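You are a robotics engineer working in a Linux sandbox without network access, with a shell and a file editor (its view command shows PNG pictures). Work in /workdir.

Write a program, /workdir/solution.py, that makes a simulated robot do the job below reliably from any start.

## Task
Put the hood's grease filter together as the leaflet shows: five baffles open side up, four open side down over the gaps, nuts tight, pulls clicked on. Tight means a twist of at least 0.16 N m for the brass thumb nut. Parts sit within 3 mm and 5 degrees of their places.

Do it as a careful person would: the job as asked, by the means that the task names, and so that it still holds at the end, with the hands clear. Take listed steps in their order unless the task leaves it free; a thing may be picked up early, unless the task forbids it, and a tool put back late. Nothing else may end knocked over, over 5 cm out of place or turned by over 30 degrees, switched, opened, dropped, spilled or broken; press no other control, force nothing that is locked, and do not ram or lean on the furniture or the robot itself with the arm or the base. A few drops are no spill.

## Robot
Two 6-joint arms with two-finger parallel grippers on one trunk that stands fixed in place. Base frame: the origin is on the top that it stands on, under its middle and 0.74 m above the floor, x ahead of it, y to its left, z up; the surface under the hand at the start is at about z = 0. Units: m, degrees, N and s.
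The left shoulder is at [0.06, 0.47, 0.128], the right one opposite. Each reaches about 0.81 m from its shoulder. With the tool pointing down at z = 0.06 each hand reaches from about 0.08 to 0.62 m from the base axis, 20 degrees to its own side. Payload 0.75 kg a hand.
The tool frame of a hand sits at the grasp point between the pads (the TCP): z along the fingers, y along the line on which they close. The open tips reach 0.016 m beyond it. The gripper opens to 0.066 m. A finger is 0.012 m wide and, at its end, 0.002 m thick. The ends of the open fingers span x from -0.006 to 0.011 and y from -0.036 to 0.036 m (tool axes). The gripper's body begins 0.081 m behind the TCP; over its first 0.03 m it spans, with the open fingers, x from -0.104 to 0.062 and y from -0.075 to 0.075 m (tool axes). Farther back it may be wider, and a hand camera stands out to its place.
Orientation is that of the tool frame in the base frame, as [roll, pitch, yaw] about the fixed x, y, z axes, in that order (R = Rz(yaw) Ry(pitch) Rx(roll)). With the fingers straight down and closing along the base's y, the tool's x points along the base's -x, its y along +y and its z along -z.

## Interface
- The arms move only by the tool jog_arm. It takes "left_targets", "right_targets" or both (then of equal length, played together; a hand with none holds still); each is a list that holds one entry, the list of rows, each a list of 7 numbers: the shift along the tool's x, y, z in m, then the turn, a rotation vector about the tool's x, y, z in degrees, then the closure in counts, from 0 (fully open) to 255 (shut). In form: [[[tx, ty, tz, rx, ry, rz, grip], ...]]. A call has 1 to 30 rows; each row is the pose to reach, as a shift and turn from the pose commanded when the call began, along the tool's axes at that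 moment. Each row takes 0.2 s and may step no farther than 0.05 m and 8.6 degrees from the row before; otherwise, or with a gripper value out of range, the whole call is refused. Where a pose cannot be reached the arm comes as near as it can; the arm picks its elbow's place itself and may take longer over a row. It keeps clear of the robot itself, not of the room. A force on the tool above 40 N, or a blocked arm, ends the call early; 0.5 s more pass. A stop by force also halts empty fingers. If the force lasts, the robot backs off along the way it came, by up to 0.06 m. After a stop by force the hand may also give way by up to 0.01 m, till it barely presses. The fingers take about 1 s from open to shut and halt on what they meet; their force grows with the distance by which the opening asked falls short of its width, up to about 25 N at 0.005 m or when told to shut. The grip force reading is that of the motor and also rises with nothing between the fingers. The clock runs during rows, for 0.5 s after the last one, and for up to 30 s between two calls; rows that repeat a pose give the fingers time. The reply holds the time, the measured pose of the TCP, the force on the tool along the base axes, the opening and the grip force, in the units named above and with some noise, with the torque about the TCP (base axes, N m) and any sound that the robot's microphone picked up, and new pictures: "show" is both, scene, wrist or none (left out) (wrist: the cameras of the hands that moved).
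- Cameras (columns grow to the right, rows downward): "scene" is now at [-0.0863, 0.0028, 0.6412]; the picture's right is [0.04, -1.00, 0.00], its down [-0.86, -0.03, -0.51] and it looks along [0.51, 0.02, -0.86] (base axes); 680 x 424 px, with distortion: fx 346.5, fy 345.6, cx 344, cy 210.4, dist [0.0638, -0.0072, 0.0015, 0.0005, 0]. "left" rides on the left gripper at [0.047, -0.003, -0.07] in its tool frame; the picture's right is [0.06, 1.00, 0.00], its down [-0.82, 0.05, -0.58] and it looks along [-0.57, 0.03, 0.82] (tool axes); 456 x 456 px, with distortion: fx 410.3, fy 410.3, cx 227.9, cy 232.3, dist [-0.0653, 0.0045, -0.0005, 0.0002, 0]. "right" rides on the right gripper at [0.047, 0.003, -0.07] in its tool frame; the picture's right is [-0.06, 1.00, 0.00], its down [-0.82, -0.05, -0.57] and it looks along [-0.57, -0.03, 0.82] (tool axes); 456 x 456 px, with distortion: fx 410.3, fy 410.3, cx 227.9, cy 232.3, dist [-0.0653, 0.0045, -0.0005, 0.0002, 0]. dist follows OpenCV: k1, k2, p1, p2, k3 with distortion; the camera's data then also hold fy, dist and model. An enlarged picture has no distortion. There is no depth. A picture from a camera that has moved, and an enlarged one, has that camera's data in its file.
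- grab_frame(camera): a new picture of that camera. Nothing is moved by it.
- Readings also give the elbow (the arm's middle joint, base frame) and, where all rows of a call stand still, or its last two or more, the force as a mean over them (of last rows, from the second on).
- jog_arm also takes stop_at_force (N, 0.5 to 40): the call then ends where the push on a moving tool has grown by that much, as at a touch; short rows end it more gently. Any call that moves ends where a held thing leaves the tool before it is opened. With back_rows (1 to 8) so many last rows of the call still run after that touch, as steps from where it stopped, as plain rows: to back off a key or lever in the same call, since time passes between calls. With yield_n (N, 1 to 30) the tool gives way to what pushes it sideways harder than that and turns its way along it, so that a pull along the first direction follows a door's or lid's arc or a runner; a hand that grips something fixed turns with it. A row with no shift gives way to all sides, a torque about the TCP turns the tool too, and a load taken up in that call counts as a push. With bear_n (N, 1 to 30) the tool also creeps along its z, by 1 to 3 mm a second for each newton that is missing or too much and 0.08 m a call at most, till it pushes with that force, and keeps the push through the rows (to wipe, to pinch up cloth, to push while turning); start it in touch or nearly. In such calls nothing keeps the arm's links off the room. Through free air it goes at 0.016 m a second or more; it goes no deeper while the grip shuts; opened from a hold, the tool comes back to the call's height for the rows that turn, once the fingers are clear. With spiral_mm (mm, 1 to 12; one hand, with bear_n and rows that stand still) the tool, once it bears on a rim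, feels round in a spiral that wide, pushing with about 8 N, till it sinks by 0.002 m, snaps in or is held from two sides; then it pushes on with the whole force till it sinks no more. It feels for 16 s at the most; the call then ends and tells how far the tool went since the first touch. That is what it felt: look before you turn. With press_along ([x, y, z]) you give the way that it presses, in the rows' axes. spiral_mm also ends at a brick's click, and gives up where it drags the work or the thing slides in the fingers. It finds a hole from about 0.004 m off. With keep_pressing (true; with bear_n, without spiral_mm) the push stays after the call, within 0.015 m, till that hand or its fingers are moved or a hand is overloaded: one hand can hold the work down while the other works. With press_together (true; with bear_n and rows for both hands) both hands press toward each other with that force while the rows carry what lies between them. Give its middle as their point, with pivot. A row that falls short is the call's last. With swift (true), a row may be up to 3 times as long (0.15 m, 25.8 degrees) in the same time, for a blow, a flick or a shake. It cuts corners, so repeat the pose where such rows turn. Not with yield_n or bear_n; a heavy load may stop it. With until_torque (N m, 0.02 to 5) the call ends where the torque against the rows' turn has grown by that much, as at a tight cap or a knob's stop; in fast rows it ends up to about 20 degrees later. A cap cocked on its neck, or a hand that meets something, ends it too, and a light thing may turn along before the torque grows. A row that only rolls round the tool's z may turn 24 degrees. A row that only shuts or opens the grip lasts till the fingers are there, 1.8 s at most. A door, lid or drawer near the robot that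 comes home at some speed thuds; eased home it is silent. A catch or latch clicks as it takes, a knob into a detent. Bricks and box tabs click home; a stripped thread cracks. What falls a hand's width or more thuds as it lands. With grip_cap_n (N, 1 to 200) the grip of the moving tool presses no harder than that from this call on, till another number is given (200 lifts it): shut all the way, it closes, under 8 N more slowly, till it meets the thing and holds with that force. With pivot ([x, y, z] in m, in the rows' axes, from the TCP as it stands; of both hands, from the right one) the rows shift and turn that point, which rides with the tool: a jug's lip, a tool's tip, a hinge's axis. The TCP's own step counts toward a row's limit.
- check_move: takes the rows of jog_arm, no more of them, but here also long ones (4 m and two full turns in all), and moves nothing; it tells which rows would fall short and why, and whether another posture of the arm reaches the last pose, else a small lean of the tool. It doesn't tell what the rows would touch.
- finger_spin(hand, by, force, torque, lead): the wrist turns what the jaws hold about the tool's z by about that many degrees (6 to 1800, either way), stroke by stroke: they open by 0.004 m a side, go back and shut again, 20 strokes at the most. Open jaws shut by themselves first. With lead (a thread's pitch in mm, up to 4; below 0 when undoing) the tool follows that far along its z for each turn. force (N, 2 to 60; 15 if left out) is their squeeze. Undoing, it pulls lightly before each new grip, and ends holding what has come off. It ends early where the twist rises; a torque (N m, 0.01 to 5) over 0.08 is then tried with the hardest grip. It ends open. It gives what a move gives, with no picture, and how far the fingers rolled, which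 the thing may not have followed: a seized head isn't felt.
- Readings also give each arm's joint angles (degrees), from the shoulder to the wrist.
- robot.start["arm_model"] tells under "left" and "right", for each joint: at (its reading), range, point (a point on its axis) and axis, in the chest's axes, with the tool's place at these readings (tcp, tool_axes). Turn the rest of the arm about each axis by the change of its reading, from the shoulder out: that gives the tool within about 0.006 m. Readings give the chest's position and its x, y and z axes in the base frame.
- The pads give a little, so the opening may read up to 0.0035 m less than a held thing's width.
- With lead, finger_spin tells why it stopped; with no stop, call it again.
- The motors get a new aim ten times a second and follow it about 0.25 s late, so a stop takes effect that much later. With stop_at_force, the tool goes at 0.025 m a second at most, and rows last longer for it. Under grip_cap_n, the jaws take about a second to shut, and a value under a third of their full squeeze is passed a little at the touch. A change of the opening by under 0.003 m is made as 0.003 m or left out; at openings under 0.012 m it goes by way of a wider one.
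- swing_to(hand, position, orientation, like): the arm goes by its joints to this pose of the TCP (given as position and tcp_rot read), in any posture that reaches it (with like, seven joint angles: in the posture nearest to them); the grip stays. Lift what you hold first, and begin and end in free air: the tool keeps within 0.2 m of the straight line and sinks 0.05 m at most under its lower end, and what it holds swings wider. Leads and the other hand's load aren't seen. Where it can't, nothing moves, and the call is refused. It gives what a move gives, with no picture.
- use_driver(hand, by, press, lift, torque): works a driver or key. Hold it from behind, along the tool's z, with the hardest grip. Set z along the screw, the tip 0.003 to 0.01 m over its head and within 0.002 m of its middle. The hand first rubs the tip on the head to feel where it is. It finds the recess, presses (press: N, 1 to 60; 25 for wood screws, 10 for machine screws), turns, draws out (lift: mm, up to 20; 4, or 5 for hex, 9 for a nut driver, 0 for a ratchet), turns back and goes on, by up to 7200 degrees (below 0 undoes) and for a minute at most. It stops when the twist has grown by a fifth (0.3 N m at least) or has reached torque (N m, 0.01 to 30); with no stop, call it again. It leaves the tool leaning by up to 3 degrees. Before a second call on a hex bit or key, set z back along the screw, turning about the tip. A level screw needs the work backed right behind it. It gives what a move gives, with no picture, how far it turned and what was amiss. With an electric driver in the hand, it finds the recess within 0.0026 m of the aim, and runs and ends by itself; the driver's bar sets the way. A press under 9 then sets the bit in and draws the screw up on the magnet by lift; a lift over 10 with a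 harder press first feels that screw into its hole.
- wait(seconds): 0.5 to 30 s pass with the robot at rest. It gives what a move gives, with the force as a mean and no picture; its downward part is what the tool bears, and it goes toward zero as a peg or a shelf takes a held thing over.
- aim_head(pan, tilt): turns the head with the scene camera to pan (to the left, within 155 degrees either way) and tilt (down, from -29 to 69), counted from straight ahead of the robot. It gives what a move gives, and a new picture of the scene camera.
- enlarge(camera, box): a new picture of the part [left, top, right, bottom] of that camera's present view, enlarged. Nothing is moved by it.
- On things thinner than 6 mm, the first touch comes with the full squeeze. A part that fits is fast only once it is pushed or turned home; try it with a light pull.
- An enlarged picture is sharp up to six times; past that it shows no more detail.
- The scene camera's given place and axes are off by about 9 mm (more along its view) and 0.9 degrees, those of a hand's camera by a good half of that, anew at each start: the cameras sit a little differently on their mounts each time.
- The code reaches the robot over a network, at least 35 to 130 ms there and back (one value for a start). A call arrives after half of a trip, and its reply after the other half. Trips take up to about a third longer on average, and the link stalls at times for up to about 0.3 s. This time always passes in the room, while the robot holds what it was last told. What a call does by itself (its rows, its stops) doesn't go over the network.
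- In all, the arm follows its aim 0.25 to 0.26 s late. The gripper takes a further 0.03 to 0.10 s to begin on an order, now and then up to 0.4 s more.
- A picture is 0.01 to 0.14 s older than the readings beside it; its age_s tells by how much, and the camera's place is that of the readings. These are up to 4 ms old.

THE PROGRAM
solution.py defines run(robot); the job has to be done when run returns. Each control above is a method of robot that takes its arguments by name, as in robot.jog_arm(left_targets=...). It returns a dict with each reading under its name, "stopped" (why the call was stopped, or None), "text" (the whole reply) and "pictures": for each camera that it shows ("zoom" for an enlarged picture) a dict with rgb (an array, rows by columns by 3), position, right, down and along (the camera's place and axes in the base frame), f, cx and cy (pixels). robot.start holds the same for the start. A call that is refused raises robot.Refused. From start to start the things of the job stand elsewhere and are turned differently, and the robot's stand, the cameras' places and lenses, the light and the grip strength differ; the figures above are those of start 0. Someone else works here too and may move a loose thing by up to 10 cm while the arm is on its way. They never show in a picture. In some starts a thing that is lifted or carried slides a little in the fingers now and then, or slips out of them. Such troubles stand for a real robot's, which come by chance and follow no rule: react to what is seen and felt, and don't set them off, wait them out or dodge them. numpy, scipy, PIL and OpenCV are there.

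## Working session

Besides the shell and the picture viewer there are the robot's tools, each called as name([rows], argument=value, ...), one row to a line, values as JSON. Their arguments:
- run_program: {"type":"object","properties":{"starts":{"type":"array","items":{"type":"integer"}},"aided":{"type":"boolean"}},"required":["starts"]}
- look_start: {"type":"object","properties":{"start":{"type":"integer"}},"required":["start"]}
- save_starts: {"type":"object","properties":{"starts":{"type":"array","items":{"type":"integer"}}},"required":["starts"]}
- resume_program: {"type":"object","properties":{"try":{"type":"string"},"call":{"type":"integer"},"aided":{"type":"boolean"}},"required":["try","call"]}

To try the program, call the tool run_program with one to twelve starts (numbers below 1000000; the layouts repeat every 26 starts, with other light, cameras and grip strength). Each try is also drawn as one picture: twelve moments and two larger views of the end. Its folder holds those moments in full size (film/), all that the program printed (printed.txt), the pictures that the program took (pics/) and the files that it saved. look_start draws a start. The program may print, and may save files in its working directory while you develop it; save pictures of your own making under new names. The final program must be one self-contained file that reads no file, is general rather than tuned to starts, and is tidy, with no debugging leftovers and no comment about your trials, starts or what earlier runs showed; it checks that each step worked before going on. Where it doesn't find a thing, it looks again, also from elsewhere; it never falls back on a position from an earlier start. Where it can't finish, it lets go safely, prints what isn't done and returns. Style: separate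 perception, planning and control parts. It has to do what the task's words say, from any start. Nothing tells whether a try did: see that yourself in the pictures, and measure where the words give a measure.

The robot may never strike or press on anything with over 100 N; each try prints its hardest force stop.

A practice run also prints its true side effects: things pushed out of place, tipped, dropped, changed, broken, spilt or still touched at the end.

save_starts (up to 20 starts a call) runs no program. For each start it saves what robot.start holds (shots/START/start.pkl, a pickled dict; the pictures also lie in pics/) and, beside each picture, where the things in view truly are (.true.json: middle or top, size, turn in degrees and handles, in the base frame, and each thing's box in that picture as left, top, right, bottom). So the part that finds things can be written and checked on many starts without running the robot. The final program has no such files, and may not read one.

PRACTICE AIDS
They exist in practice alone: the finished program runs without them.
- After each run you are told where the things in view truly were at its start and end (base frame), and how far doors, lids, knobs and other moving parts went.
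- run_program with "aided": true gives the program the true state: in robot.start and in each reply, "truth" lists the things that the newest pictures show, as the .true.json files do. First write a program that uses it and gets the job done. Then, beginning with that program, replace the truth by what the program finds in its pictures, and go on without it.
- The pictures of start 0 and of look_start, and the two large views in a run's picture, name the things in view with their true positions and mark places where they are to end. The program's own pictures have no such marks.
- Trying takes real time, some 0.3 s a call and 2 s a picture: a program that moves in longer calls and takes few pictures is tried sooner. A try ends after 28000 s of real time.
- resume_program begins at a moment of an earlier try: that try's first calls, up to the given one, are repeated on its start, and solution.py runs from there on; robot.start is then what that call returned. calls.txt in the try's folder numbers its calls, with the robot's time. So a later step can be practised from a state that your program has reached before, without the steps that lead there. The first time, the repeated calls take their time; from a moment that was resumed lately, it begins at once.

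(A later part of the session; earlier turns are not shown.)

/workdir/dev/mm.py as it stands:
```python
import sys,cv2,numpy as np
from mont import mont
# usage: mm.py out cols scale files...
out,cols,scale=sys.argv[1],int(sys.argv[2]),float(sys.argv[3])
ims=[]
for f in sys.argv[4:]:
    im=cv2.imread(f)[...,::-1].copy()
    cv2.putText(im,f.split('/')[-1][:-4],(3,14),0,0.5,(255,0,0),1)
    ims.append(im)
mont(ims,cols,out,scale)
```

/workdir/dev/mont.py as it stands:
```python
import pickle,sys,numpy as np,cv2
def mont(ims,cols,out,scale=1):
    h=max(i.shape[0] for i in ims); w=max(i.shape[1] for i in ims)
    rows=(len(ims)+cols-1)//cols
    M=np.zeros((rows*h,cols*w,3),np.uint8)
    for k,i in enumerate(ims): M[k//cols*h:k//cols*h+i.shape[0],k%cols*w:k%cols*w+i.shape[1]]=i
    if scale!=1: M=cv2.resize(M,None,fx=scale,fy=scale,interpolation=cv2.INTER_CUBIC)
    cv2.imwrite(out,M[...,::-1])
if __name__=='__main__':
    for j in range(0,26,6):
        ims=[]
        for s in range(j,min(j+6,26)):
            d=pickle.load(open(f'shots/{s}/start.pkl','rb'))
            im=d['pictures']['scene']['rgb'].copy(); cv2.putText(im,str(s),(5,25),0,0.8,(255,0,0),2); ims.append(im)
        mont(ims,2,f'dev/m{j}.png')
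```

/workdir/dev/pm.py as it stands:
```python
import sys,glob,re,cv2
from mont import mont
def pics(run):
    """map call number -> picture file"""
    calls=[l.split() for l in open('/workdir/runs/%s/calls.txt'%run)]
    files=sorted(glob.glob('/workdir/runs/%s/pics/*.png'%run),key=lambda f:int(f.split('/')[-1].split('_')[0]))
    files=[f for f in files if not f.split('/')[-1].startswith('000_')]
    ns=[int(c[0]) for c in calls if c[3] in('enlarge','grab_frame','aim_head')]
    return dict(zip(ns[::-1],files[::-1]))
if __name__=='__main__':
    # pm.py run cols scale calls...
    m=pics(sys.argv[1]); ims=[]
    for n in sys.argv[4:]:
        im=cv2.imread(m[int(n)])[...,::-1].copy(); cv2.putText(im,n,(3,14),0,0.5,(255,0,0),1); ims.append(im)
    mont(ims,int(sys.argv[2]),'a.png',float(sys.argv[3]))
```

```bash
cd /workdir; awk '/PICK clamp/{p=1} p' runs/024_start28/log.txt | cut -c1-150 | grep -vE "frame|dq" | head -120
```

```text
[375 468s] PICK clamp bar [121.   0.] left (492 395 20.5 yaw -90.0 tilt 0.0) grip [ 4.  -0.  13.5  0.  -0.   0. ] 0.3s
[379 480s]   try clamp bar (492 395 20.5 yaw -90.0 tilt 0.0)
[379 480s]     ok w bar 0.99 ext 33 u 0.4 [-1.2 -0.7 -0.1 -0.   0.4  0. ] of 0.99 (#0)
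[380 482s]   slid l 63 [ 0.1  0.6  1.5  0.1 -0.  -0.1] [ 1. -1.  2.]
[381 482s]     ok w bar 0.98 ext 36 u 0.9 [-0.1 -0.4  0.3 -0.  -0.2 -0. ] of 0.98 0.98 (#0)
[382 484s]   slid l 35 [-0.8  0.1  0.5  0.  -0.  -0.1] [ 0. -0.  3.]
[383 485s]   open l 0 -> 35.4 [-3. -1.  4.] [-0.8 -0.2 -0.5  0.   0.1 -0.2]
[384 486s]   slid l 103 [-0.5  0.5 -1.9  0.2  0.2  0.2] [ 2. -0. -5.]
[385 486s]     ok w bar 0.95 ext 21 u 0.9 [-0.  -0.1  0.8  0.  -0.1  0.1] of 0.95 0.95 (#0)
[385 486s] CK real 1104 open [2, 4, 2]
[385 486s] MOVE seat left (447 77 30.7 yaw -89.1 tilt 0.1) held [ 4.   0.1 13.2 -0.   0.1 -0.1] 0.2s
[387 489s]     ok w bar 0.89 ext 23 u 0.3 [ 0. -0.  0. -0. -0.  0.] of 0.89 0.84 (#0)
[388 491s]   slid l 69 [-0.7 -0.6 -1.1  0.2  0.1 -0.1] [ 0.  0. -0.]
[390 491s]     ok w bar 0.91 ext 22 u 0.2 [ 0. -0. -0. -0.  0. -0.] of 0.91 0.84 (#0)
[390 491s]     ok H bar 0.95 ext 67 u 0.4 [ 0.3 -0.2 -0.2 -0.  -0.   0. ] of 0.95 0.95 (#0)
[390 491s]   misfit 1.1 -1.1 [-0.1 -1.  -1.3  0.1  0.1 -0.1]
[391 493s]   slid l 67 [-0.4  0.2 -2.7  0.2  0.2  0.1] [ 2. -3. -4.]
[392 493s]     ok w bar 0.98 ext 21 u 0.1 [ 0. -0.  0. -0.  0. -0.] of 0.98 0.86 (#0)
[392 493s]   misfit 0.7 -2.4 [ 0.3  0.4 -2.7  0.1  0.2  0.2]
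[393 495s]   slid l 59 [-0.3  0.2  2.4  0.1  0.  -0. ] [-1.  1. -1.]
[394 495s]     ok w bar 0.96 ext 21 u 0.0 [-0. -0.  0.  0. -0. -0.] of 0.96 0.95 (#0)
[394 495s]   misfit 1.6 2.5 [ 1.4  0.6  2.5  0.1 -0.2  0. ]
[394 495s]   misfit 1.6 2.5 [ 1.4  0.6  2.5  0.1 -0.2  0. ]
[395 497s]   slid l 45 [-0.   1.   2.5 -0.1 -0.2 -0.1] [-0.  1.  6.]
[396 497s]     ok w bar 0.94 ext 21 u 0.0 [-0.  0.  0.  0. -0. -0.] of 0.94 0.90 (#0)
[396 497s]   misfit 13.4 2.4 [-2.  13.3  2.3 -0.1 -0.2  0.1]
[396 497s]   misfit 13.4 2.4 [-2.  13.3  2.3 -0.1 -0.2  0.1]
[397 498s]   open l 44 -> 44.2 [ 1. -1.  4.] [ 3.   1.4  2.8 -0.4 -0.5  0.2]
[398 500s]   slid l 104 [ 0.3  1.8 -1.3  0.1 -0.1  0.2] [-4.  5. -3.]
[400 500s]     ok w bar 0.95 ext 34 u 1.0 [ 0.   0.5  0.2  0.  -0.1 -0.1] of 0.95 (#0)
[400 500s]     ok w bar 0.96 ext 34 u 0.2 [-0.1  0.   0.   0.  -0.  -0. ] of 0.96 0.94 (#0)
[400 500s]     ok H bar 0.97 ext 67 u 1.0 [-0.4 -0.1  0.1  0.   0.  -0. ] of 0.97 (#0)
[400 500s]     ok H bar 0.97 ext 68 u 0.4 [-0. -0.  0.  0.  0.  0.] of 0.97 0.97 (#0)
[400 500s]   misfit 0.9 0.4 [ 0.5  0.4  0.3 -0.1 -0.1 -0.2]
[400 500s] CK real 1148 open [1, 4, 2]
[400 500s] PICK clamp bar [-121.    0.] right (491 -255 21.8 yaw 90.0 tilt 0.0) grip [ 4.   0.  13.5  0.  -0.   0. ] 0.2s
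[404 512s]   try clamp bar (491 -255 21.8 yaw 90.0 tilt 0.0)
[404 512s]     ok w bar 0.98 ext 33 u 0.5 [-1.   0.5  1.  -0.   0.9  0. ] of 0.98 (#0)
[405 514s]   slid r 64 [ 0.2  0.5 -0.3  0.3  0.1 -0. ] [2. 0. 2.]
[406 514s]     ok w bar 0.97 ext 36 u 0.7 [ 0.2  0.1 -1.  -0.1 -0.2  0. ] of 0.97 0.97 (#0)
[407 516s]   slid r 36 [-0.1  0.6  0.3  0.2  0.   0. ] [1. 1. 2.]
[408 517s]   open r 0 -> 35.4 [3. 1. 7.] [ 0.2  0.6  0.1  0.2 -0.1  0. ]
[409 518s]   slid r 101 [ 0.   0.  -4.1 -0.1  0.1 -0.2] [ 1.  0. -5.]
[410 518s]     ok w bar 0.67 ext 13 u 0.5 [ 0.1  0.4 -0.1  0.   0.  -0.3] of 0.67 (#0)
[410 518s]     ok w bar 0.88 ext 27 u 0.8 [ 0.4 -0.2 -0.4  0.  -0.5 -0. ] of 0.88 0.87 (#0)
[410 518s] CK real 1182 open [1, 4, 2]
[410 518s] MOVE seat right (205 73 31.3 yaw 90.8 tilt 0.1) held [ 4.3  0.2 14.1 -0.   0.2  0. ] 0.2s
[412 522s]     NO w bar 0.00 ext 0 u 0.0 [0. 0. 0. 0. 0. 0.] of 0.00 (#0)
[412 522s]     ok w bar 0.97 ext 27 u 0.7 [ 0.3 -0.  -0.2 -0.   0.  -0. ] of 0.97 0.98 (#0)
[413 524s]   slid r 67 [-1.8  0.5 -4.2 -0.1  0.   0.1] [ 2. 10. -2.]
[415 524s]     NO w bar 0.00 ext 0 u 0.0 [0. 0. 0. 0. 0. 0.] of 0.00 (#0)
[415 524s]     ok w bar 0.97 ext 27 u 0.4 [ 0.1 -0.  -0.  -0.   0.  -0. ] of 0.97 0.96 (#0)
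[415 524s]     NO H bar 0.00 ext 0 u 0.0 [0. 0. 0. 0. 0. 0.] of 0.00 (#0)
[415 524s]     ok H bar 0.96 ext 54 u 1.2 [-0.7  0.1  0.   0.1 -0.2 -0.1] of 0.96 0.96 (#0)
[415 524s]   misfit 4.3 -4.6 [-4.1 -1.  -4.7 -0.   0.1  0.1]
[416 526s]   slid r 73 [ 0.6 -0.8  1.1  0.  -0.2 -0. ] [ -4. -10.  -4.]
[417 526s]     NO w bar 0.00 ext 0 u 0.0 [0. 0. 0. 0. 0. 0.] of 0.00 (#0)
[417 526s]     ok w bar 0.97 ext 27 u 0.3 [ 0.1 -0.  -0.  -0.   0.  -0. ] of 0.97 0.96 (#0)
[417 526s]   misfit 3.7 1.0 [ 3.6 -0.6  1.   0.  -0.2  0. ]
[418 527s]   slid r 70 [ 1.8 -1.4 -1.8 -0.3  0.4 -0. ] [-1. -2. -4.]
[419 527s]     NO w bar 0.00 ext 0 u 0.0 [0. 0. 0. 0. 0. 0.] of 0.00 (#0)
[419 527s]     ok w bar 0.93 ext 27 u 0.2 [ 0.1 -0.  -0.  -0.   0.  -0. ] of 0.93 0.92 (#0)
[419 527s]   misfit 4.1 -1.3 [ 3.6  0.8 -1.8 -0.3  0.4 -0.2]
[420 529s]   slid r 71 [ 1.3  0.6 -1.1 -0.2  0.3 -0.2] [ 5. 14. -1.]
[421 529s]     NO w bar 0.00 ext 0 u 0.0 [0. 0. 0. 0. 0. 0.] of 0.00 (#0)
[421 529s]     ok w bar 0.97 ext 27 u 0.2 [ 0.1 -0.  -0.  -0.   0.  -0. ] of 0.97 0.95 (#0)
[421 529s]   misfit 1.4 -0.7 [ 0.3  1.1 -1.1 -0.3  0.2 -0.3]
[422 530s]   slid r 66 [ 1.6  1.4  7.5  0.7 -0.3 -0.1] [ 3. 12.  2.]
[423 530s]     NO w bar 0.00 ext 0 u 0.0 [0. 0. 0. 0. 0. 0.] of 0.00 (#0)
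[423 530s]     ok w bar 0.96 ext 27 u 0.3 [ 0.9  0.  -0.1 -0.   1.2 -0. ] of 0.81 0.96 (#1)
[423 530s]   misfit 5.5 8.5 [ 4.8  2.5  7.5 -0.6 -0.2  0.1]
[424 534s]   slid r 66 [ 2.   1.   7.4  0.7 -0.6  0.3] [ -2. -11.   1.]
[425 534s]     NO w bar 0.00 ext 0 u 0.0 [0. 0. 0. 0. 0. 0.] of 0.00 (#0)
[425 534s]     ok w bar 0.94 ext 27 u 0.4 [-1.4 -0.1  0.3 -0.1  1.  -0. ] of 0.76 0.94 (#1)
[425 534s]   misfit 4.9 8.0 [ 4.4  0.3  7.6 -0.3 -0.6  0.2]
[426 536s]   slid r 87 [ 0.2 -0.4 -0.1  0.1 -0.1  0.3] [ 0.  2. -5.]
[427 536s]     NO w bar 0.00 ext 0 u 0.0 [0. 0. 0. 0. 0. 0.] of 0.00 (#0)
[427 536s]     ok w bar 0.96 ext 27 u 0.8 [ 0.9  0.  -0.2  0.   0.2  0. ] of 0.96 0.97 (#0)
[428 537s]   slid r 73 [ 0.2  0.7  0.9  0.3 -0.3  0.1] [ 4. 13. -2.]
[430 537s]     NO w bar 0.00 ext 0 u 0.0 [0. 0. 0. 0. 0. 0.] of 0.00 (#0)
[430 537s]     ok w bar 0.94 ext 27 u 0.6 [ 0.3  0.  -0.1 -0.   0.1  0. ] of 0.94 0.93 (#0)
[430 537s]     ok H bar 0.97 ext 5 u 1.0 [-0.6 -0.   0.   0.   0.   0.1] of 0.97 (#0)
[430 537s]     ok H bar 0.93 ext 54 u 1.2 [-0.9  0.3 -0.1 -0.  -0.2 -0.1] of 0.93 0.93 (#0)
[430 537s]   misfit 14.8 1.8 [-14.2  -2.3   1.    0.5  -0.4   0.2]
[431 539s]   slid r 74 [ 0.2 -0.   2.4  0.2 -0.1  0.2] [ -3. -10.  -3.]
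[432 539s]     NO w bar 0.00 ext 0 u 0.0 [0. 0. 0. 0. 0. 0.] of 0.00 (#0)
[432 539s]     ok w bar 0.96 ext 27 u 0.4 [ 0.1  0.  -0.  -0.   0.   0. ] of 0.96 0.97 (#0)
[432 539s]   misfit 3.7 2.7 [ 3.2  0.5  2.3  0.2 -0.1  0.2]
[433 540s]   slid r 70 [ 1.2  0.4 -1.8  0.1 -0.1 -0.1] [ 2. 10. -2.]
[434 540s]     NO w bar 0.00 ext 0 u 0.0 [0. 0. 0. 0. 0. 0.] of 0.00 (#0)
[434 540s]     ok w bar 0.96 ext 27 u 0.3 [ 0.1  0.  -0.  -0.   0.   0. ] of 0.96 0.97 (#0)
[434 540s]   misfit 5.6 -1.9 [ 4.3  2.6 -1.9  0.  -0.1 -0.4]
[435 542s]   slid r 72 [ 1.5  0.5  0.3 -0.2 -0.1 -0.1] [ 4. 12. -2.]
[436 542s]     NO w bar 0.00 ext 0 u 0.0 [0. 0. 0. 0. 0. 0.] of 0.00 (#0)
[436 542s]     ok w bar 0.97 ext 27 u 0.3 [ 0.1  0.  -0.  -0.   0.   0. ] of 0.97 0.96 (#0)
[436 542s]   misfit 4.1 0.9 [ 3.8  0.7  0.4 -0.3 -0.  -0.2]
[437 544s]   slid r 66 [ 3.6 -0.2  7.4  0.9 -0.3 -0.2] [2. 7. 1.]
[438 544s]     NO w bar 0.00 ext 0 u 0.0 [0. 0. 0. 0. 0. 0.] of 0.00 (#0)
[438 544s]     ok w bar 0.91 ext 27 u 0.3 [ 0.1  0.   0.1 -0.   1.3  0. ] of 0.74 0.91 (#1)
[438 544s]   misfit 5.4 8.2 [ 4.9  1.   7.4 -0.4 -0.3 -0.3]
[439 547s]   slid r 66 [ 2.8 -0.5  7.5  0.7 -0.3  0.1] [-2. -9.  2.]
[440 547s]     NO w bar 0.00 ext 0 u 0.0 [0. 0. 0. 0. 0. 0.] of 0.00 (#0)
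[440 547s]     ok w bar 0.94 ext 28 u 0.3 [ 0.7  0.1 -0.1 -0.   1.2  0. ] of 0.79 0.94 (#1)
[440 547s]   misfit 4.7 8.4 [ 4.6  0.3  7.4 -0.5 -0.4  0. ]
[441 549s]   slid r 85 [ 1.3 -1.1 -1.4 -0.1  0.  -0. ] [ 1.  2. -4.]
[442 549s]     NO w bar 0.00 ext 0 u 0.0 [0. 0. 0. 0. 0. 0.] of 0.00 (#0)
[442 549s]     ok w bar 0.86 ext 28 u 0.3 [-0.4 -0.   0.1 -0.1 -0.1 -0. ] of 0.86 0.88 (#0)
[443 550s]   slid r 73 [ 1.  -0.4  1.7  0.1  0.   0. ] [1. 2. 1.]
[445 550s]     NO w bar 0.00 ext 0 u 0.0 [0. 0. 0. 0. 0. 0.] of 0.00 (#0)
[445 550s]     ok w bar 0.93 ext 28 u 0.3 [ 0.1  0.  -0.  -0.   0.   0. ] of 0.93 0.92 (#0)
[445 550s]     ok H bar 0.98 ext 10 u 0.9 [-0.3 -0.1 -0.   0.  -0.   0.1] of 0.98 (#0)
[445 550s]     ok H bar 0.92 ext 57 u 1.8 [-1.1  0.9 -0.2  0.2 -0.1  0. ] of 0.92 0.92 (#0)
[445 550s]   misfit 13.6 2.7 [-13.4  -0.9   2.    0.4   0.1   0.1]
[446 552s]   slid r 73 [ 0.5 -0.5  1.1  0.1 -0.1  0.1] [ -2. -10.  -3.]
[447 552s]     NO w bar 0.00 ext 0 u 0.0 [0. 0. 0. 0. 0. 0.] of 0.00 (#0)
[447 552s]     ok w bar 0.97 ext 28 u 0.2 [ 0.1  0.  -0.  -0.   0.   0. ] of 0.97 0.97 (#0)
[447 552s]   misfit 3.8 1.4 [ 3.3  1.7  1.2  0.1 -0.2  0. ]
[448 554s]   slid r 69 [ 0.8  0.7 -2.3  0.   0.1  0.1] [ 4. 13. -3.]
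[449 554s]     NO w bar 0.00 ext 0 u 0.0 [0. 0. 0. 0. 0. 0.] of 0.00 (#0)
[449 554s]     ok w bar 0.96 ext 28 u 0.2 [ 0.1  0.  -0.  -0.   0.   0. ] of 0.96 0.95 (#0)
```

```bash
cd /workdir/dev; r=../runs/024_start27/fits; q=../runs/024_start28/fits; python mm.py a.png 4 0.8 $r/0428.jpg $r/0431.jpg $r/0437.jpg $r/0448.jpg $q/0396.jpg $q/0415.jpg $q/0421.jpg $q/0430.jpg; grep -E "^\[(39[0-6]|41[2-9]|42[0-9]|430) " ../runs/024_start28/log.txt | grep frame | cut -c1-120
```

```text
[390 491s]     ok w frame 0.64 ext 15 u 0.2 [ 0.1  0.1  0.  -0.  -0.   0. ] of 0.64 0.33 (#0)
[390 491s]     ok H frame 0.84 ext 275 u 0.5 [-0.1 -0.1  0.   0.   0.   0. ] of 0.84 0.82 (#0)
[392 493s]     ok w frame 0.65 ext 15 u 0.3 [-0.   0.1 -0.   0.   0.  -0. ] of 0.65 0.30 (#0)
[394 495s]     ok w frame 0.69 ext 32 u 2.4 [-1.3  0.2  0.4  0.1  0.1 -0.1] of 0.69 0.33 (#0)
[396 497s]     ok w frame 0.78 ext 37 u 2.6 [  2.5 -12.1   0.4  -0.   -0.   -0.1] of 0.67 0.78 (#1)
[412 522s]     ok w frame 0.95 ext 10 u 0.4 [-0.1 -0.9 -0.1 -0.   0.   0.1] of 0.95 0.95 (#0)
[415 524s]     ok w frame 0.52 ext 19 u 0.7 [-0.2 -0.8  0.4  0.1 -0.   0.2] of 0.52 0.54 (#0)
[415 524s]     ok H frame 0.96 ext 39 u 0.5 [ 1.7  1.5  0.  -0.   0.  -0.3] of 0.87 0.96 (#1)
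[417 526s]     ok w frame 0.83 ext 11 u 0.7 [-3.7 -0.2 -0.  -0.   0.  -0.1] of 0.51 0.83 (#1)
[419 527s]     ok w frame 0.74 ext 11 u 0.7 [-3.  -1.4  0.   0.  -0.   0.2] of 0.53 0.74 (#1)
[421 529s]     ok w frame 0.65 ext 18 u 0.5 [ 0.1 -0.3  0.1  0.  -0.   0.1] of 0.65 0.54 (#0)
[423 530s]     ok w frame 0.81 ext 12 u 0.9 [-4.3 -0.4 -0.   0.   0.  -0.2] of 0.71 0.81 (#1)
[425 534s]     ok w frame 0.77 ext 12 u 0.6 [-3.2 -0.4  0.   0.  -0.   0. ] of 0.64 0.77 (#1)
[427 536s]     ok w frame 0.98 ext 7 u 1.1 [-0.   1.1  0.3  0.1 -0.   0.2] of 0.98 0.98 (#0)
[430 537s]     ok w frame 0.86 ext 15 u 1.9 [-2.8 -4.8  0.   0.  -0.  -3.2] of 0.77 0.86 (#1)
[430 537s]     ok H frame 0.72 ext 31 u 4.2 [16.1  7.7  0.  -0.   0.   3. ] of 0.41 0.72 (#1)
```

View /workdir/dev/a.png

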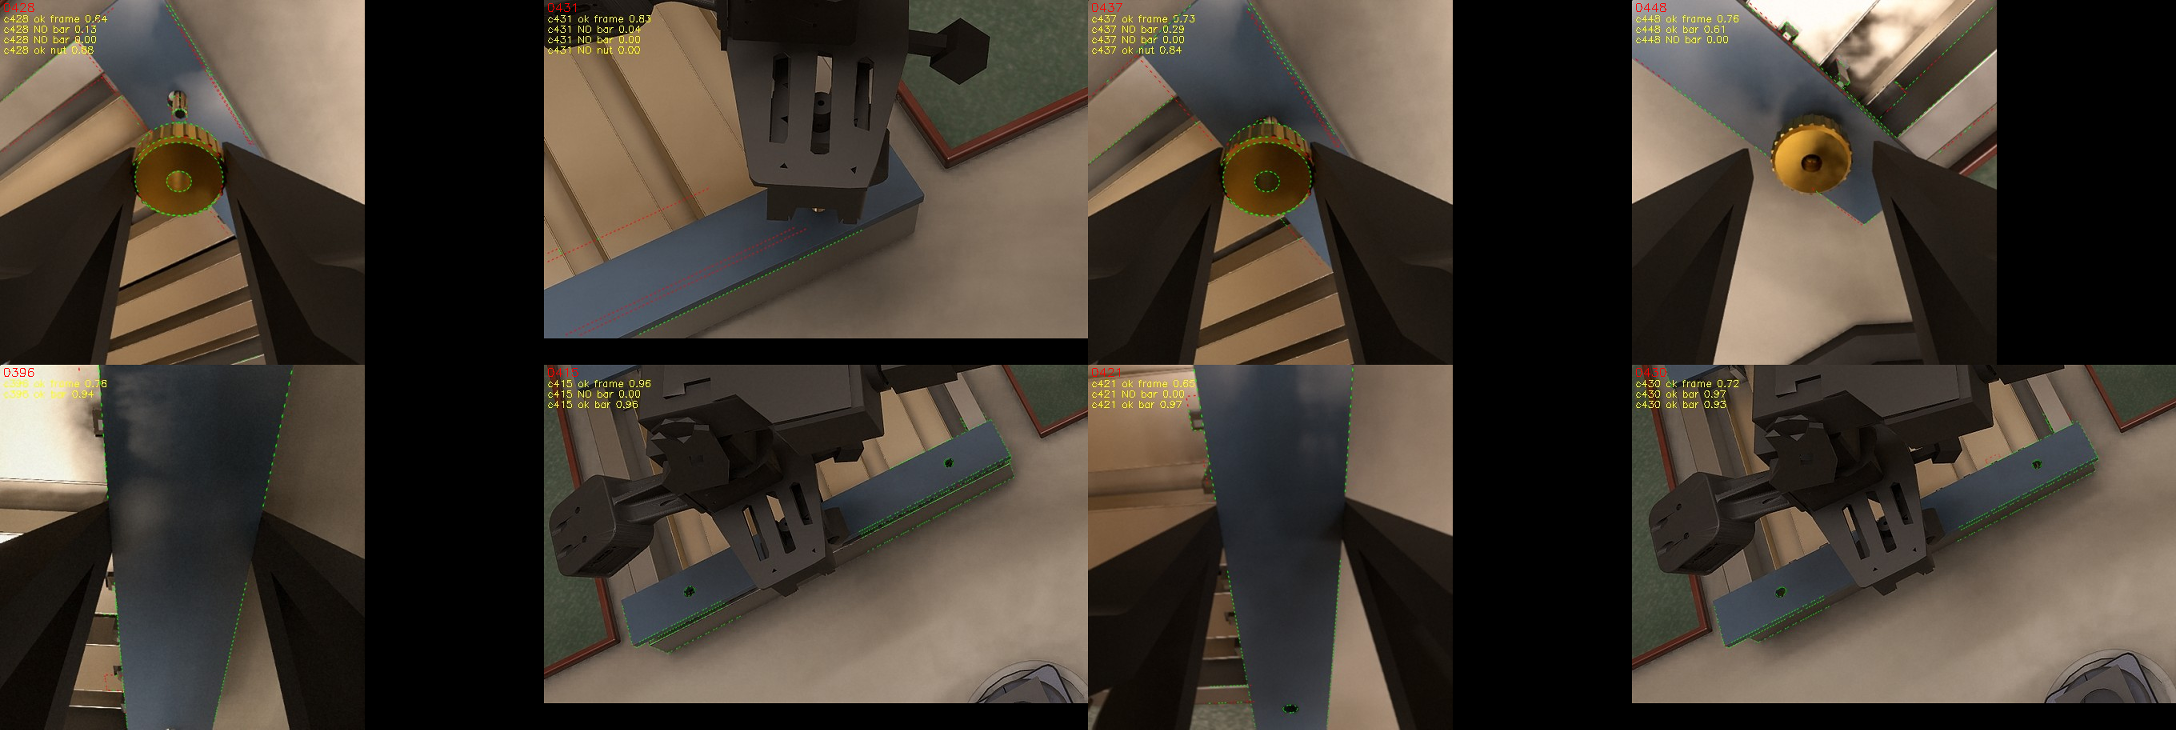

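```bash
cd /workdir; awk '/PULL FRAME/{p=1} p' runs/024_start30/log.txt | cut -c1-150 | grep -E "PICK|MOVE|SETB" ; awk '/PULL FRAME/{p=1} p' runs/024_start28/log.txt | cut -c1-170 | grep -E "PICK|MOVE|SETB|STOP" | head -32
```

```text
[72 106s] PICK lower baffle [  0. -48.] right (279 -284 16.1 yaw -0.0 tilt 0.0) grip [ 4.  0. 12.  0. -0. -0.] 1.0s
[80 118s] MOVE seat right (314 -88 11.0 yaw 1.6 tilt 0.1) held [ 4.6  0.1 13.3  0.2  0.6  0. ] 0.3s
[95 132s] PICK lower baffle [0. 0.] left (266 296 16.0 yaw -0.1 tilt 0.0) grip [ 4.  0. 12.  0. -0.  0.] 0.8s
[98 142s] PICK lower baffle [ 0. 48.] left (279 180 16.0 yaw -0.0 tilt 0.0) grip [ 4.  0. 12.  0. -0.  0.] 0.9s
[100 145s] PICK lower baffle [0. 0.] left (270 179 16.1 yaw 179.9 tilt 180.0) grip [ 11.   0. -12.   0. 180.  -0.] 0.9s
[108 153s] MOVE pass left (300 -3 166.4 yaw -177.9 tilt 85.8) held [ 10.7  -0.1 -13.5  -1.  179.5   0. ] then [19.  0. 12.  0. -0.  0.] 0.3s
[121 176s] MOVE seat right (313 -41 11.0 yaw 1.7 tilt 0.1) held [20.   0.1 14.3 -0.  -0.5 -0.3] 0.3s
[142 200s] SETBACK the lower baffle doesn't lie in its seat
[143 202s] PICK lower baffle [ 0. 48.] left (312 -41 19.0 yaw 1.8 tilt 0.9) grip [  1.9   0.   12.5  -0.  -10.   -0. ] 0.8s
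[147 214s] PICK lower baffle [ 0. 48.] left (279 412 16.0 yaw -179.9 tilt 180.0) grip [ 11.   0. -12.  -0. 180.  -0.] 0.9s
[155 225s] MOVE pass left (300 -3 166.4 yaw -177.9 tilt 85.8) held [  10.5   -0.1  -12.1    0.4 -179.3    0.1] then [19.  0. 12.  0. -0.  0.] 0.3s
[168 247s] MOVE seat right (312 7 11.0 yaw 1.7 tilt 0.1) held [19.1  0.  13.6  0.9  0.  -0.3] 0.3s
[187 266s] PICK lower baffle [ 0. 96.] right (280 -397 16.2 yaw -180.0 tilt 180.0) grip [ 26.   0. -12.  -0. 180.   0.] 0.7s
[195 277s] MOVE pass right (359 6 193.5 yaw 174.9 tilt 83.7) held [ 25.3   0.  -11.9  -0.3 177.7   0. ] then [ 4.  0. 12.  0. -0.  0.] 0.3s
[208 298s] MOVE seat left (311 55 11.0 yaw 1.7 tilt 0.1) held [ 4.7 -0.3 10.5  0.1 -0.2 -0. ] 0.3s
[227 318s] PICK lower baffle [  0. -96.] left (280 353 16.1 yaw -179.9 tilt 180.0) grip [ 26.   0. -12.   0. 180.  -0.] 0.7s
[235 329s] MOVE pass left (300 -3 166.4 yaw -177.9 tilt 85.8) held [  25.7   -0.1  -11.8   -0.2 -179.9   -0. ] then [ 4.  0. 12.  0. -0.  0.] 0.3s
[248 351s] MOVE seat right (318 -136 11.0 yaw -177.9 tilt 0.1) held [ 3.3 -0.  11.2  0.6 -0.4 -0.5] 0.3s
[268 377s] PICK lower baffle [0. 0.] left (280 237 16.1 yaw -179.9 tilt 180.0) grip [ 11.   0. -12.  -0. 180.   0.] 0.6s
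[278 397s] MOVE pass left (300 -3 166.4 yaw -177.9 tilt 85.8) held [  10.9   -0.1  -11.3    0.7 -179.8    0.1] then [19.  0. 12.  0. -0.  0.] 0.3s
[291 419s] MOVE seat right (315 -40 11.0 yaw 2.2 tilt 0.1) held [17.9 -0.1 11.   0.6 -0.3 -0.3] 0.3s
[341 472s] SETBACK the lower baffle doesn't go into its seat
[342 473s] MOVE seat right (314 -41 11.0 yaw 1.7 tilt 0.1) held [17.3 -0.1 11.1  1.  -6.3 -0.1] 0.3s
[384 515s] SETBACK the lower baffle doesn't go into its seat
[74 109s] PICK lower baffle [0. 0.] left (325 395 16.0 yaw -0.1 tilt 0.0) grip [ 4.  0. 12.  0. -0. -0.] 1.0s
[82 120s] MOVE seat left (324 73 11.0 yaw 0.7 tilt 0.1) held [ 4.1 -0.1 12.  -0.3  0.1 -0.3] 0.3s
[114 151s] PICK lower baffle [ 0. 96.] left (327 279 16.0 yaw 0.0 tilt 0.0) grip [ 4.  0. 12.  0. -0.  0.] 0.8s
[122 160s] MOVE seat left (324 171 11.0 yaw -179.3 tilt 0.1) held [ 3.   0.1 12.2 -0.1  0.4 -0.1] 0.3s
[151 192s] PICK lower baffle [  0. -48.] right (88 -198 7.0 yaw 90.0 tilt 0.0) grip [-13.1  -1.5  12.4   7.  -10.    0.6] 0.8s
[161 214s] MOVE seat right (326 28 10.9 yaw 0.8 tilt 0.1) held [-13.3  -0.3  16.3   1.2  -9.1  -0.1] 0.3s
[178 230s] PICK lower baffle [ 0. 48.] right (327 -129 16.2 yaw 179.9 tilt 180.0) grip [ 11.   0. -12.  -0. 180.   0.] 0.7s
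[186 240s] MOVE pass right (359 6 193.5 yaw 174.9 tilt 83.7) held [ 11.4   0.3 -13.3   0.2 180.    0.1] then [19.  0. 12.  0. -0.  0.] 0.4s
[199 262s] MOVE seat left (325 124 11.0 yaw 0.8 tilt 0.1) held [17.7  0.1 13.  -0.7 -0.1  0.4] 0.3s
[229 292s] PICK lower baffle [  0. -96.] right (327 -297 16.2 yaw 179.9 tilt 180.0) grip [ 11.  -0. -12.   0. 180.   0.] 0.6s
[238 308s] MOVE pass right (359 6 193.5 yaw 174.9 tilt 83.7) held [  10.6    0.2  -11.9    0.3 -179.9   -0. ] then [19.  0. 12.  0. -0.  0.] 0.4s
[251 329s] MOVE seat left (327 -20 10.9 yaw 0.8 tilt 0.1) held [18.5 -0.  11.7 -0.   0.  -0.1] 0.3s
[270 351s] PICK upper baffle [ 0. 72.] left (328 453 16.1 yaw -179.9 tilt 180.0) grip [ -4.  -0. -12.  -0. 180.   0.] 0.6s
[278 362s] MOVE seat left (325 147 15.2 yaw -179.1 tilt 179.9) held [ -3.4   0.1 -11.7   0.5 179.8   0. ] 0.3s
[295 377s] PICK upper baffle [ 0. 24.] left (328 511 16.2 yaw -179.9 tilt 180.0) grip [ -4.   0. -12.   0. 180.   0.] 0.5s
[303 388s] MOVE seat left (326 99 15.2 yaw -179.1 tilt 179.9) held [  -4.    -0.   -12.1    0.  -179.     0. ] 0.3s
[320 406s] PICK upper baffle [  0. -24.] left (328 337 16.1 yaw -180.0 tilt 180.0) grip [ -4.   0. -12.  -0. 180.   0.] 0.5s
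[328 415s] MOVE seat left (327 51 15.2 yaw -179.2 tilt 179.9) held [ -4.2   0.1 -10.4   0.3 179.8   0.1] 0.3s
[347 433s] PICK upper baffle [  0. -72.] right (328 -241 16.2 yaw 179.9 tilt 180.0) grip [ -4.   0. -12.  -0. 180.  -0.] 0.4s
[356 450s] MOVE seat right (327 3 15.1 yaw -179.2 tilt 179.9) held [  -3.6    0.2  -11.8    0.4 -179.7   -0.1] 0.3s
[375 468s] PICK clamp bar [121.   0.] left (492 395 20.5 yaw -90.0 tilt 0.0) grip [ 4.  -0.  13.5  0.  -0.   0. ] 0.3s
[385 486s] MOVE seat left (447 77 30.7 yaw -89.1 tilt 0.1) held [ 4.   0.1 13.2 -0.   0.1 -0.1] 0.2s
[400 500s] PICK clamp bar [-121.    0.] right (491 -255 21.8 yaw 90.0 tilt 0.0) grip [ 4.   0.  13.5  0.  -0.   0. ] 0.2s
[410 518s] MOVE seat right (205 73 31.3 yaw 90.8 tilt 0.1) held [ 4.3  0.2 14.1 -0.   0.2  0. ] 0.2s
[456 562s] SETBACK the clamp bar doesn't go into its seat
[457 563s] MOVE seat right (191 67 31.3 yaw 92.1 tilt 0.1) held [ 2.6  0.  13.7  0.7 -6.3 -0. ] 0.2s
[503 605s] SETBACK the clamp bar doesn't go into its seat
[504 606s] MOVE seat right (190 68 31.3 yaw 91.2 tilt 0.1) held [  0.1  -0.8  14.2   0.9 -13.4  -0.1] 0.1s
[550 647s] SETBACK the clamp bar doesn't go into its seat
```

```bash
cd /workdir; grep -E "^\[(9[5-9]|10[0-3]|12[1-9]|13[0-9]|14[0-7]) " runs/024_start30/log.txt | grep -v dq | cut -c1-130; cd dev;  python pm.py 024_start30 4 0.7 97 99 138 141 142 146
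```

```text
[95 132s]     ok w frame 0.78 ext 220 u 2.2 [-0.8 -0.6  0.8 -0.1  0.1  0.1] of 0.78 0.79 (#0)
[95 132s]     ok w baffle 0.89 ext 86 u 1.4 [ 0.3  0.7 -0.1  0.1 -0.1 -0.1] of 0.89 0.90 (#0)
[95 132s]     ok H frame 0.87 ext 264 u 0.8 [-0.   0.1 -0.  -0.   0.  -0. ] of 0.87 0.88 (#0)
[95 132s]     ok H baffle 0.91 ext 58 u 0.8 [ 0.9 -0.4  1.5 -2.6 -0.3 -0. ] of 0.82 0.91 (#1)
[95 132s]   misfit 1.3 2.3 [ 1.2  0.3  1.5 -2.5 -0.5 -0.1]
[95 132s] CK real 268 open [4, 4, 2, 4, 2]
[95 132s] PICK lower baffle [0. 0.] left (266 296 16.0 yaw -0.1 tilt 0.0) grip [ 4.  0. 12.  0. -0.  0.] 0.8s
[98 142s]   try baffle (266 296 16.0 yaw -0.1 tilt 0.0)
[98 142s]     ok w baffle 0.92 ext 40 u 1.3 [ 0.8  2.  -2.6 -0.   0.1 -0.1] of 0.74 0.92 (#1)
[98 142s] CK real 283 open [4, 4, 2, 4, 2]
[98 142s] PICK lower baffle [ 0. 48.] left (279 180 16.0 yaw -0.0 tilt 0.0) grip [ 4.  0. 12.  0. -0.  0.] 0.9s
[100 145s]   try baffle (279 180 16.0 yaw -0.0 tilt 0.0)
[100 145s]     ok w baffle 0.95 ext 39 u 2.6 [-10.9   1.4  -0.2   0.   -0.1   0.1] of 0.87 0.95 (#1)
[100 145s] CK real 289 open [4, 4, 2, 4, 2]
[100 145s] PICK lower baffle [0. 0.] left (270 179 16.1 yaw 179.9 tilt 180.0) grip [ 11.   0. -12.   0. 180.  -0.] 0.9s
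[102 147s]   try baffle (270 179 16.1 yaw 179.9 tilt 180.0)
[102 147s]     ok w baffle 0.92 ext 39 u 0.9 [ 2.9  0.1 -0.5  0.   0.  -0.1] of 0.92 0.70 (#0)
[103 149s]   slid l 56 [-0.6  0.  -0.1 -0.  -0.1  0.2] [0. 0. 2.]
[121 176s]     ok w frame 0.79 ext 56 u 1.2 [-0.2  1.1  0.8  0.3 -0.1  0.2] of 0.79 0.80 (#0)
[121 176s]     ok w baffle 0.53 ext 86 u 1.6 [-0.2 -0.3 -1.2  0.   0.5  0.4] of 0.53 0.52 (#0)
[121 176s] CK real 358 open [4, 4, 2, 4, 2]
[121 176s] MOVE seat right (313 -41 11.0 yaw 1.7 tilt 0.1) held [20.   0.1 14.3 -0.  -0.5 -0.3] 0.3s
[123 180s]     ok w frame 0.68 ext 29 u 1.1 [ 0.7 -0.6  0.4 -0.1 -0.1 -0.1] of 0.68 0.67 (#0)
[123 180s]     NO w baffle 0.47 ext 86 u 0.5 [-2.5 -0.  -0.1 -0.2 -0.5  0.1] of 0.44 0.47 (#1)
[124 182s]   slid r 54 [-0.8  0.6 -0.6  0.3  0.   0.2] [1. 2. 2.]
[126 182s]     ok w frame 0.82 ext 91 u 0.8 [-0.4 -0.1  0.  -0.   0.  -0. ] of 0.82 0.81 (#0)
[126 182s]     NO w baffle 0.50 ext 87 u 0.6 [-3.1  0.  -0.3  0.1 -0.7  0.1] of 0.47 0.50 (#1)
[126 182s]     ok H frame 0.87 ext 227 u 1.2 [ 0.3  0.3 -0.   0.   0.  -0. ] of 0.87 0.84 (#0)
[126 182s]     ok H baffle 0.87 ext 82 u 1.3 [ 6.2  0.2  1.5  0.   1.3 -0.1] of 0.73 0.87 (#1)
[126 182s]   misfit 5.8 3.2 [5.7 0.8 1.  0.3 1.2 0.1]
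[127 184s]   slid r 51 [-0.6  0.6 -2.  -0.1  0.5  0.3] [ 6.  8. -0.]
[128 184s]     ok w frame 0.79 ext 95 u 1.6 [-0.5 -0.3 -0.3 -0.   0.1 -0.1] of 0.79 0.76 (#0)
[128 184s]     NO w baffle 0.47 ext 88 u 0.8 [-3.1  0.1 -1.   0.3 -1.4  0.2] of 0.44 0.47 (#1)
[128 184s]   misfit 1.2 -1.0 [-0.4  0.5 -1.7  0.   0.4  0.3]
[129 186s]   slid r 51 [-0.4  0.8 -1.7  0.1  0.3  0.4] [ 5.  8. -0.]
[130 186s]     ok w frame 0.77 ext 97 u 1.9 [ 0.2  0.3  0.1  0.  -0.   0. ] of 0.77 0.77 (#0)
[130 186s]     NO w baffle 0.49 ext 87 u 0.7 [-3.   0.  -1.4  0.1 -1.7  0.1] of 0.46 0.49 (#1)
[130 186s]   misfit 1.2 -1.1 [-0.7  0.4 -1.8  0.1  0.4  0.3]
[131 187s]   slid r 53 [-0.4 -0.1 -0.3  0.1  0.1 -0.2] [ 4.  6. -1.]
[132 187s]     ok w frame 0.84 ext 92 u 1.0 [ 0.1  0.2  0.1  0.  -0.   0. ] of 0.84 0.84 (#0)
[132 187s]     NO w baffle 0.48 ext 87 u 1.1 [-5.8 -0.1 -0.3  0.2 -0.9  0.2] of 0.42 0.48 (#1)
[132 187s]   misfit 0.8 -0.0 [-0.5 -0.2 -0.3  0.1  0.2 -0.2]
[133 190s]   slid r 44 [ 0.2  0.9  3.6  0.4 -0.4  0.2] [0. 1. 3.]
[134 190s]     ok w frame 0.81 ext 112 u 0.4 [-0.1  0.1 -0.1  0.  -0.  -0. ] of 0.81 0.80 (#0)
[134 190s]     ok w baffle 0.51 ext 84 u 1.6 [-8.4 -0.1 -0.1  0.1  2.6  0.4] of 0.46 0.51 (#1)
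[134 190s]   misfit 8.2 7.3 [-7.9  0.6  3.3  0.3  2.2  0.6]
[135 194s]   slid r 43 [-1.8  0.2  2.  -0.3 -0.2  0.1] [-5. -6.  0.]
[136 194s]     ok w frame 0.70 ext 116 u 1.4 [ 0.  -0.3  0.2 -0.  -0.  -0. ] of 0.70 0.68 (#0)
[136 194s]     ok w baffle 0.53 ext 82 u 0.5 [-0.1  0.  -0.1  0.1 -0.   0. ] of 0.53 0.50 (#0)
[136 194s]   misfit 2.2 1.8 [-2.1  0.2  1.6 -0.2 -0.1  0.2]
[137 196s]   slid r 26 [-1.7  0.4  2.3  0.4 -0.4  0.4] [-0.  1.  2.]
[138 196s]     ok w frame 0.77 ext 134 u 1.0 [ 0.   0.3 -0.1  0.  -0.  -0. ] of 0.77 0.78 (#0)
[138 196s]     NO w baffle 0.50 ext 82 u 0.6 [-2.2  0.1 -0.6  0.3 -1.1 -0.1] of 0.49 0.50 (#1)
[138 196s]   misfit 1.9 2.8 [-1.7 -0.1  2.   0.4 -0.4  0.4]
[138 196s]   misfit 1.9 2.8 [-1.7 -0.1  2.   0.4 -0.4  0.4]
[139 198s]   open r 40 -> 40.7 [-2. -2.  1.] [-0.7 -1.   1.2  0.1 -0.5  0.3]
[140 200s]   slid r 105 [-0.9 -1.   0.3 -0.4 -0.3 -0.1] [ 0.  2. -4.]
[142 200s]     ok w frame 0.77 ext 163 u 1.0 [-0.5 -0.2  0.3 -0.   0.   0. ] of 0.77 0.77 (#0)
[142 200s]     ok w baffle 0.72 ext 82 u 1.3 [-1.5  0.5  2.4  4.3 -0.5  0.1] of 0.62 0.72 (#1)
[142 200s]     ok H frame 0.87 ext 262 u 0.8 [ 0.1 -0.1  0.   0.   0.   0. ] of 0.87 0.88 (#0)
[142 200s]     ok H baffle 0.97 ext 58 u 1.2 [ 0.   0.1  5.7 -3.9 -0.4  0. ] of 0.79 0.97 (#1)
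[142 200s]   misfit 1.5 9.8 [-1.5  0.1  8.   0.5 -0.9  0.1]
[142 200s] SETBACK the lower baffle doesn't lie in its seat
[143 202s]   slid r 155 [-0.6 -0.6  0.1 -0.3 -0.3 -0.1] [ 1.  1. -4.]
[143 202s] CK real 421 open [4, 4, 2, 4, 2]
[143 202s] PICK lower baffle [ 0. 48.] left (312 -41 19.0 yaw 1.8 tilt 0.9) grip [  1.9   0.   12.5  -0.  -10.   -0. ] 0.8s
[147 214s]   try baffle (312 -41 19.0 yaw 1.8 tilt 0.9)
[147 214s]     ok w baffle 0.97 ext 37 u 1.5 [ 0.3  1.7  5.8 -0.2 -0.1  0.1] of 0.72 0.97 (#1)
[147 214s] CK real 441 open [4, 4, 2, 4, 2]
[147 214s] PICK lower baffle [ 0. 48.] left (279 412 16.0 yaw -179.9 tilt 180.0) grip [ 11.   0. -12.  -0. 180.  -0.] 0.9sTraceback (most recent call last):
  File "/workdir/dev/pm.py", line 14, in <module>
    im=cv2.imread(m[int(n)])[...,::-1].copy(); cv2.putText(im,n,(3,14),0,0.5,(255,0,0),1); ims.append(im)
                  ~^^^^^^^^
KeyError: 97
```

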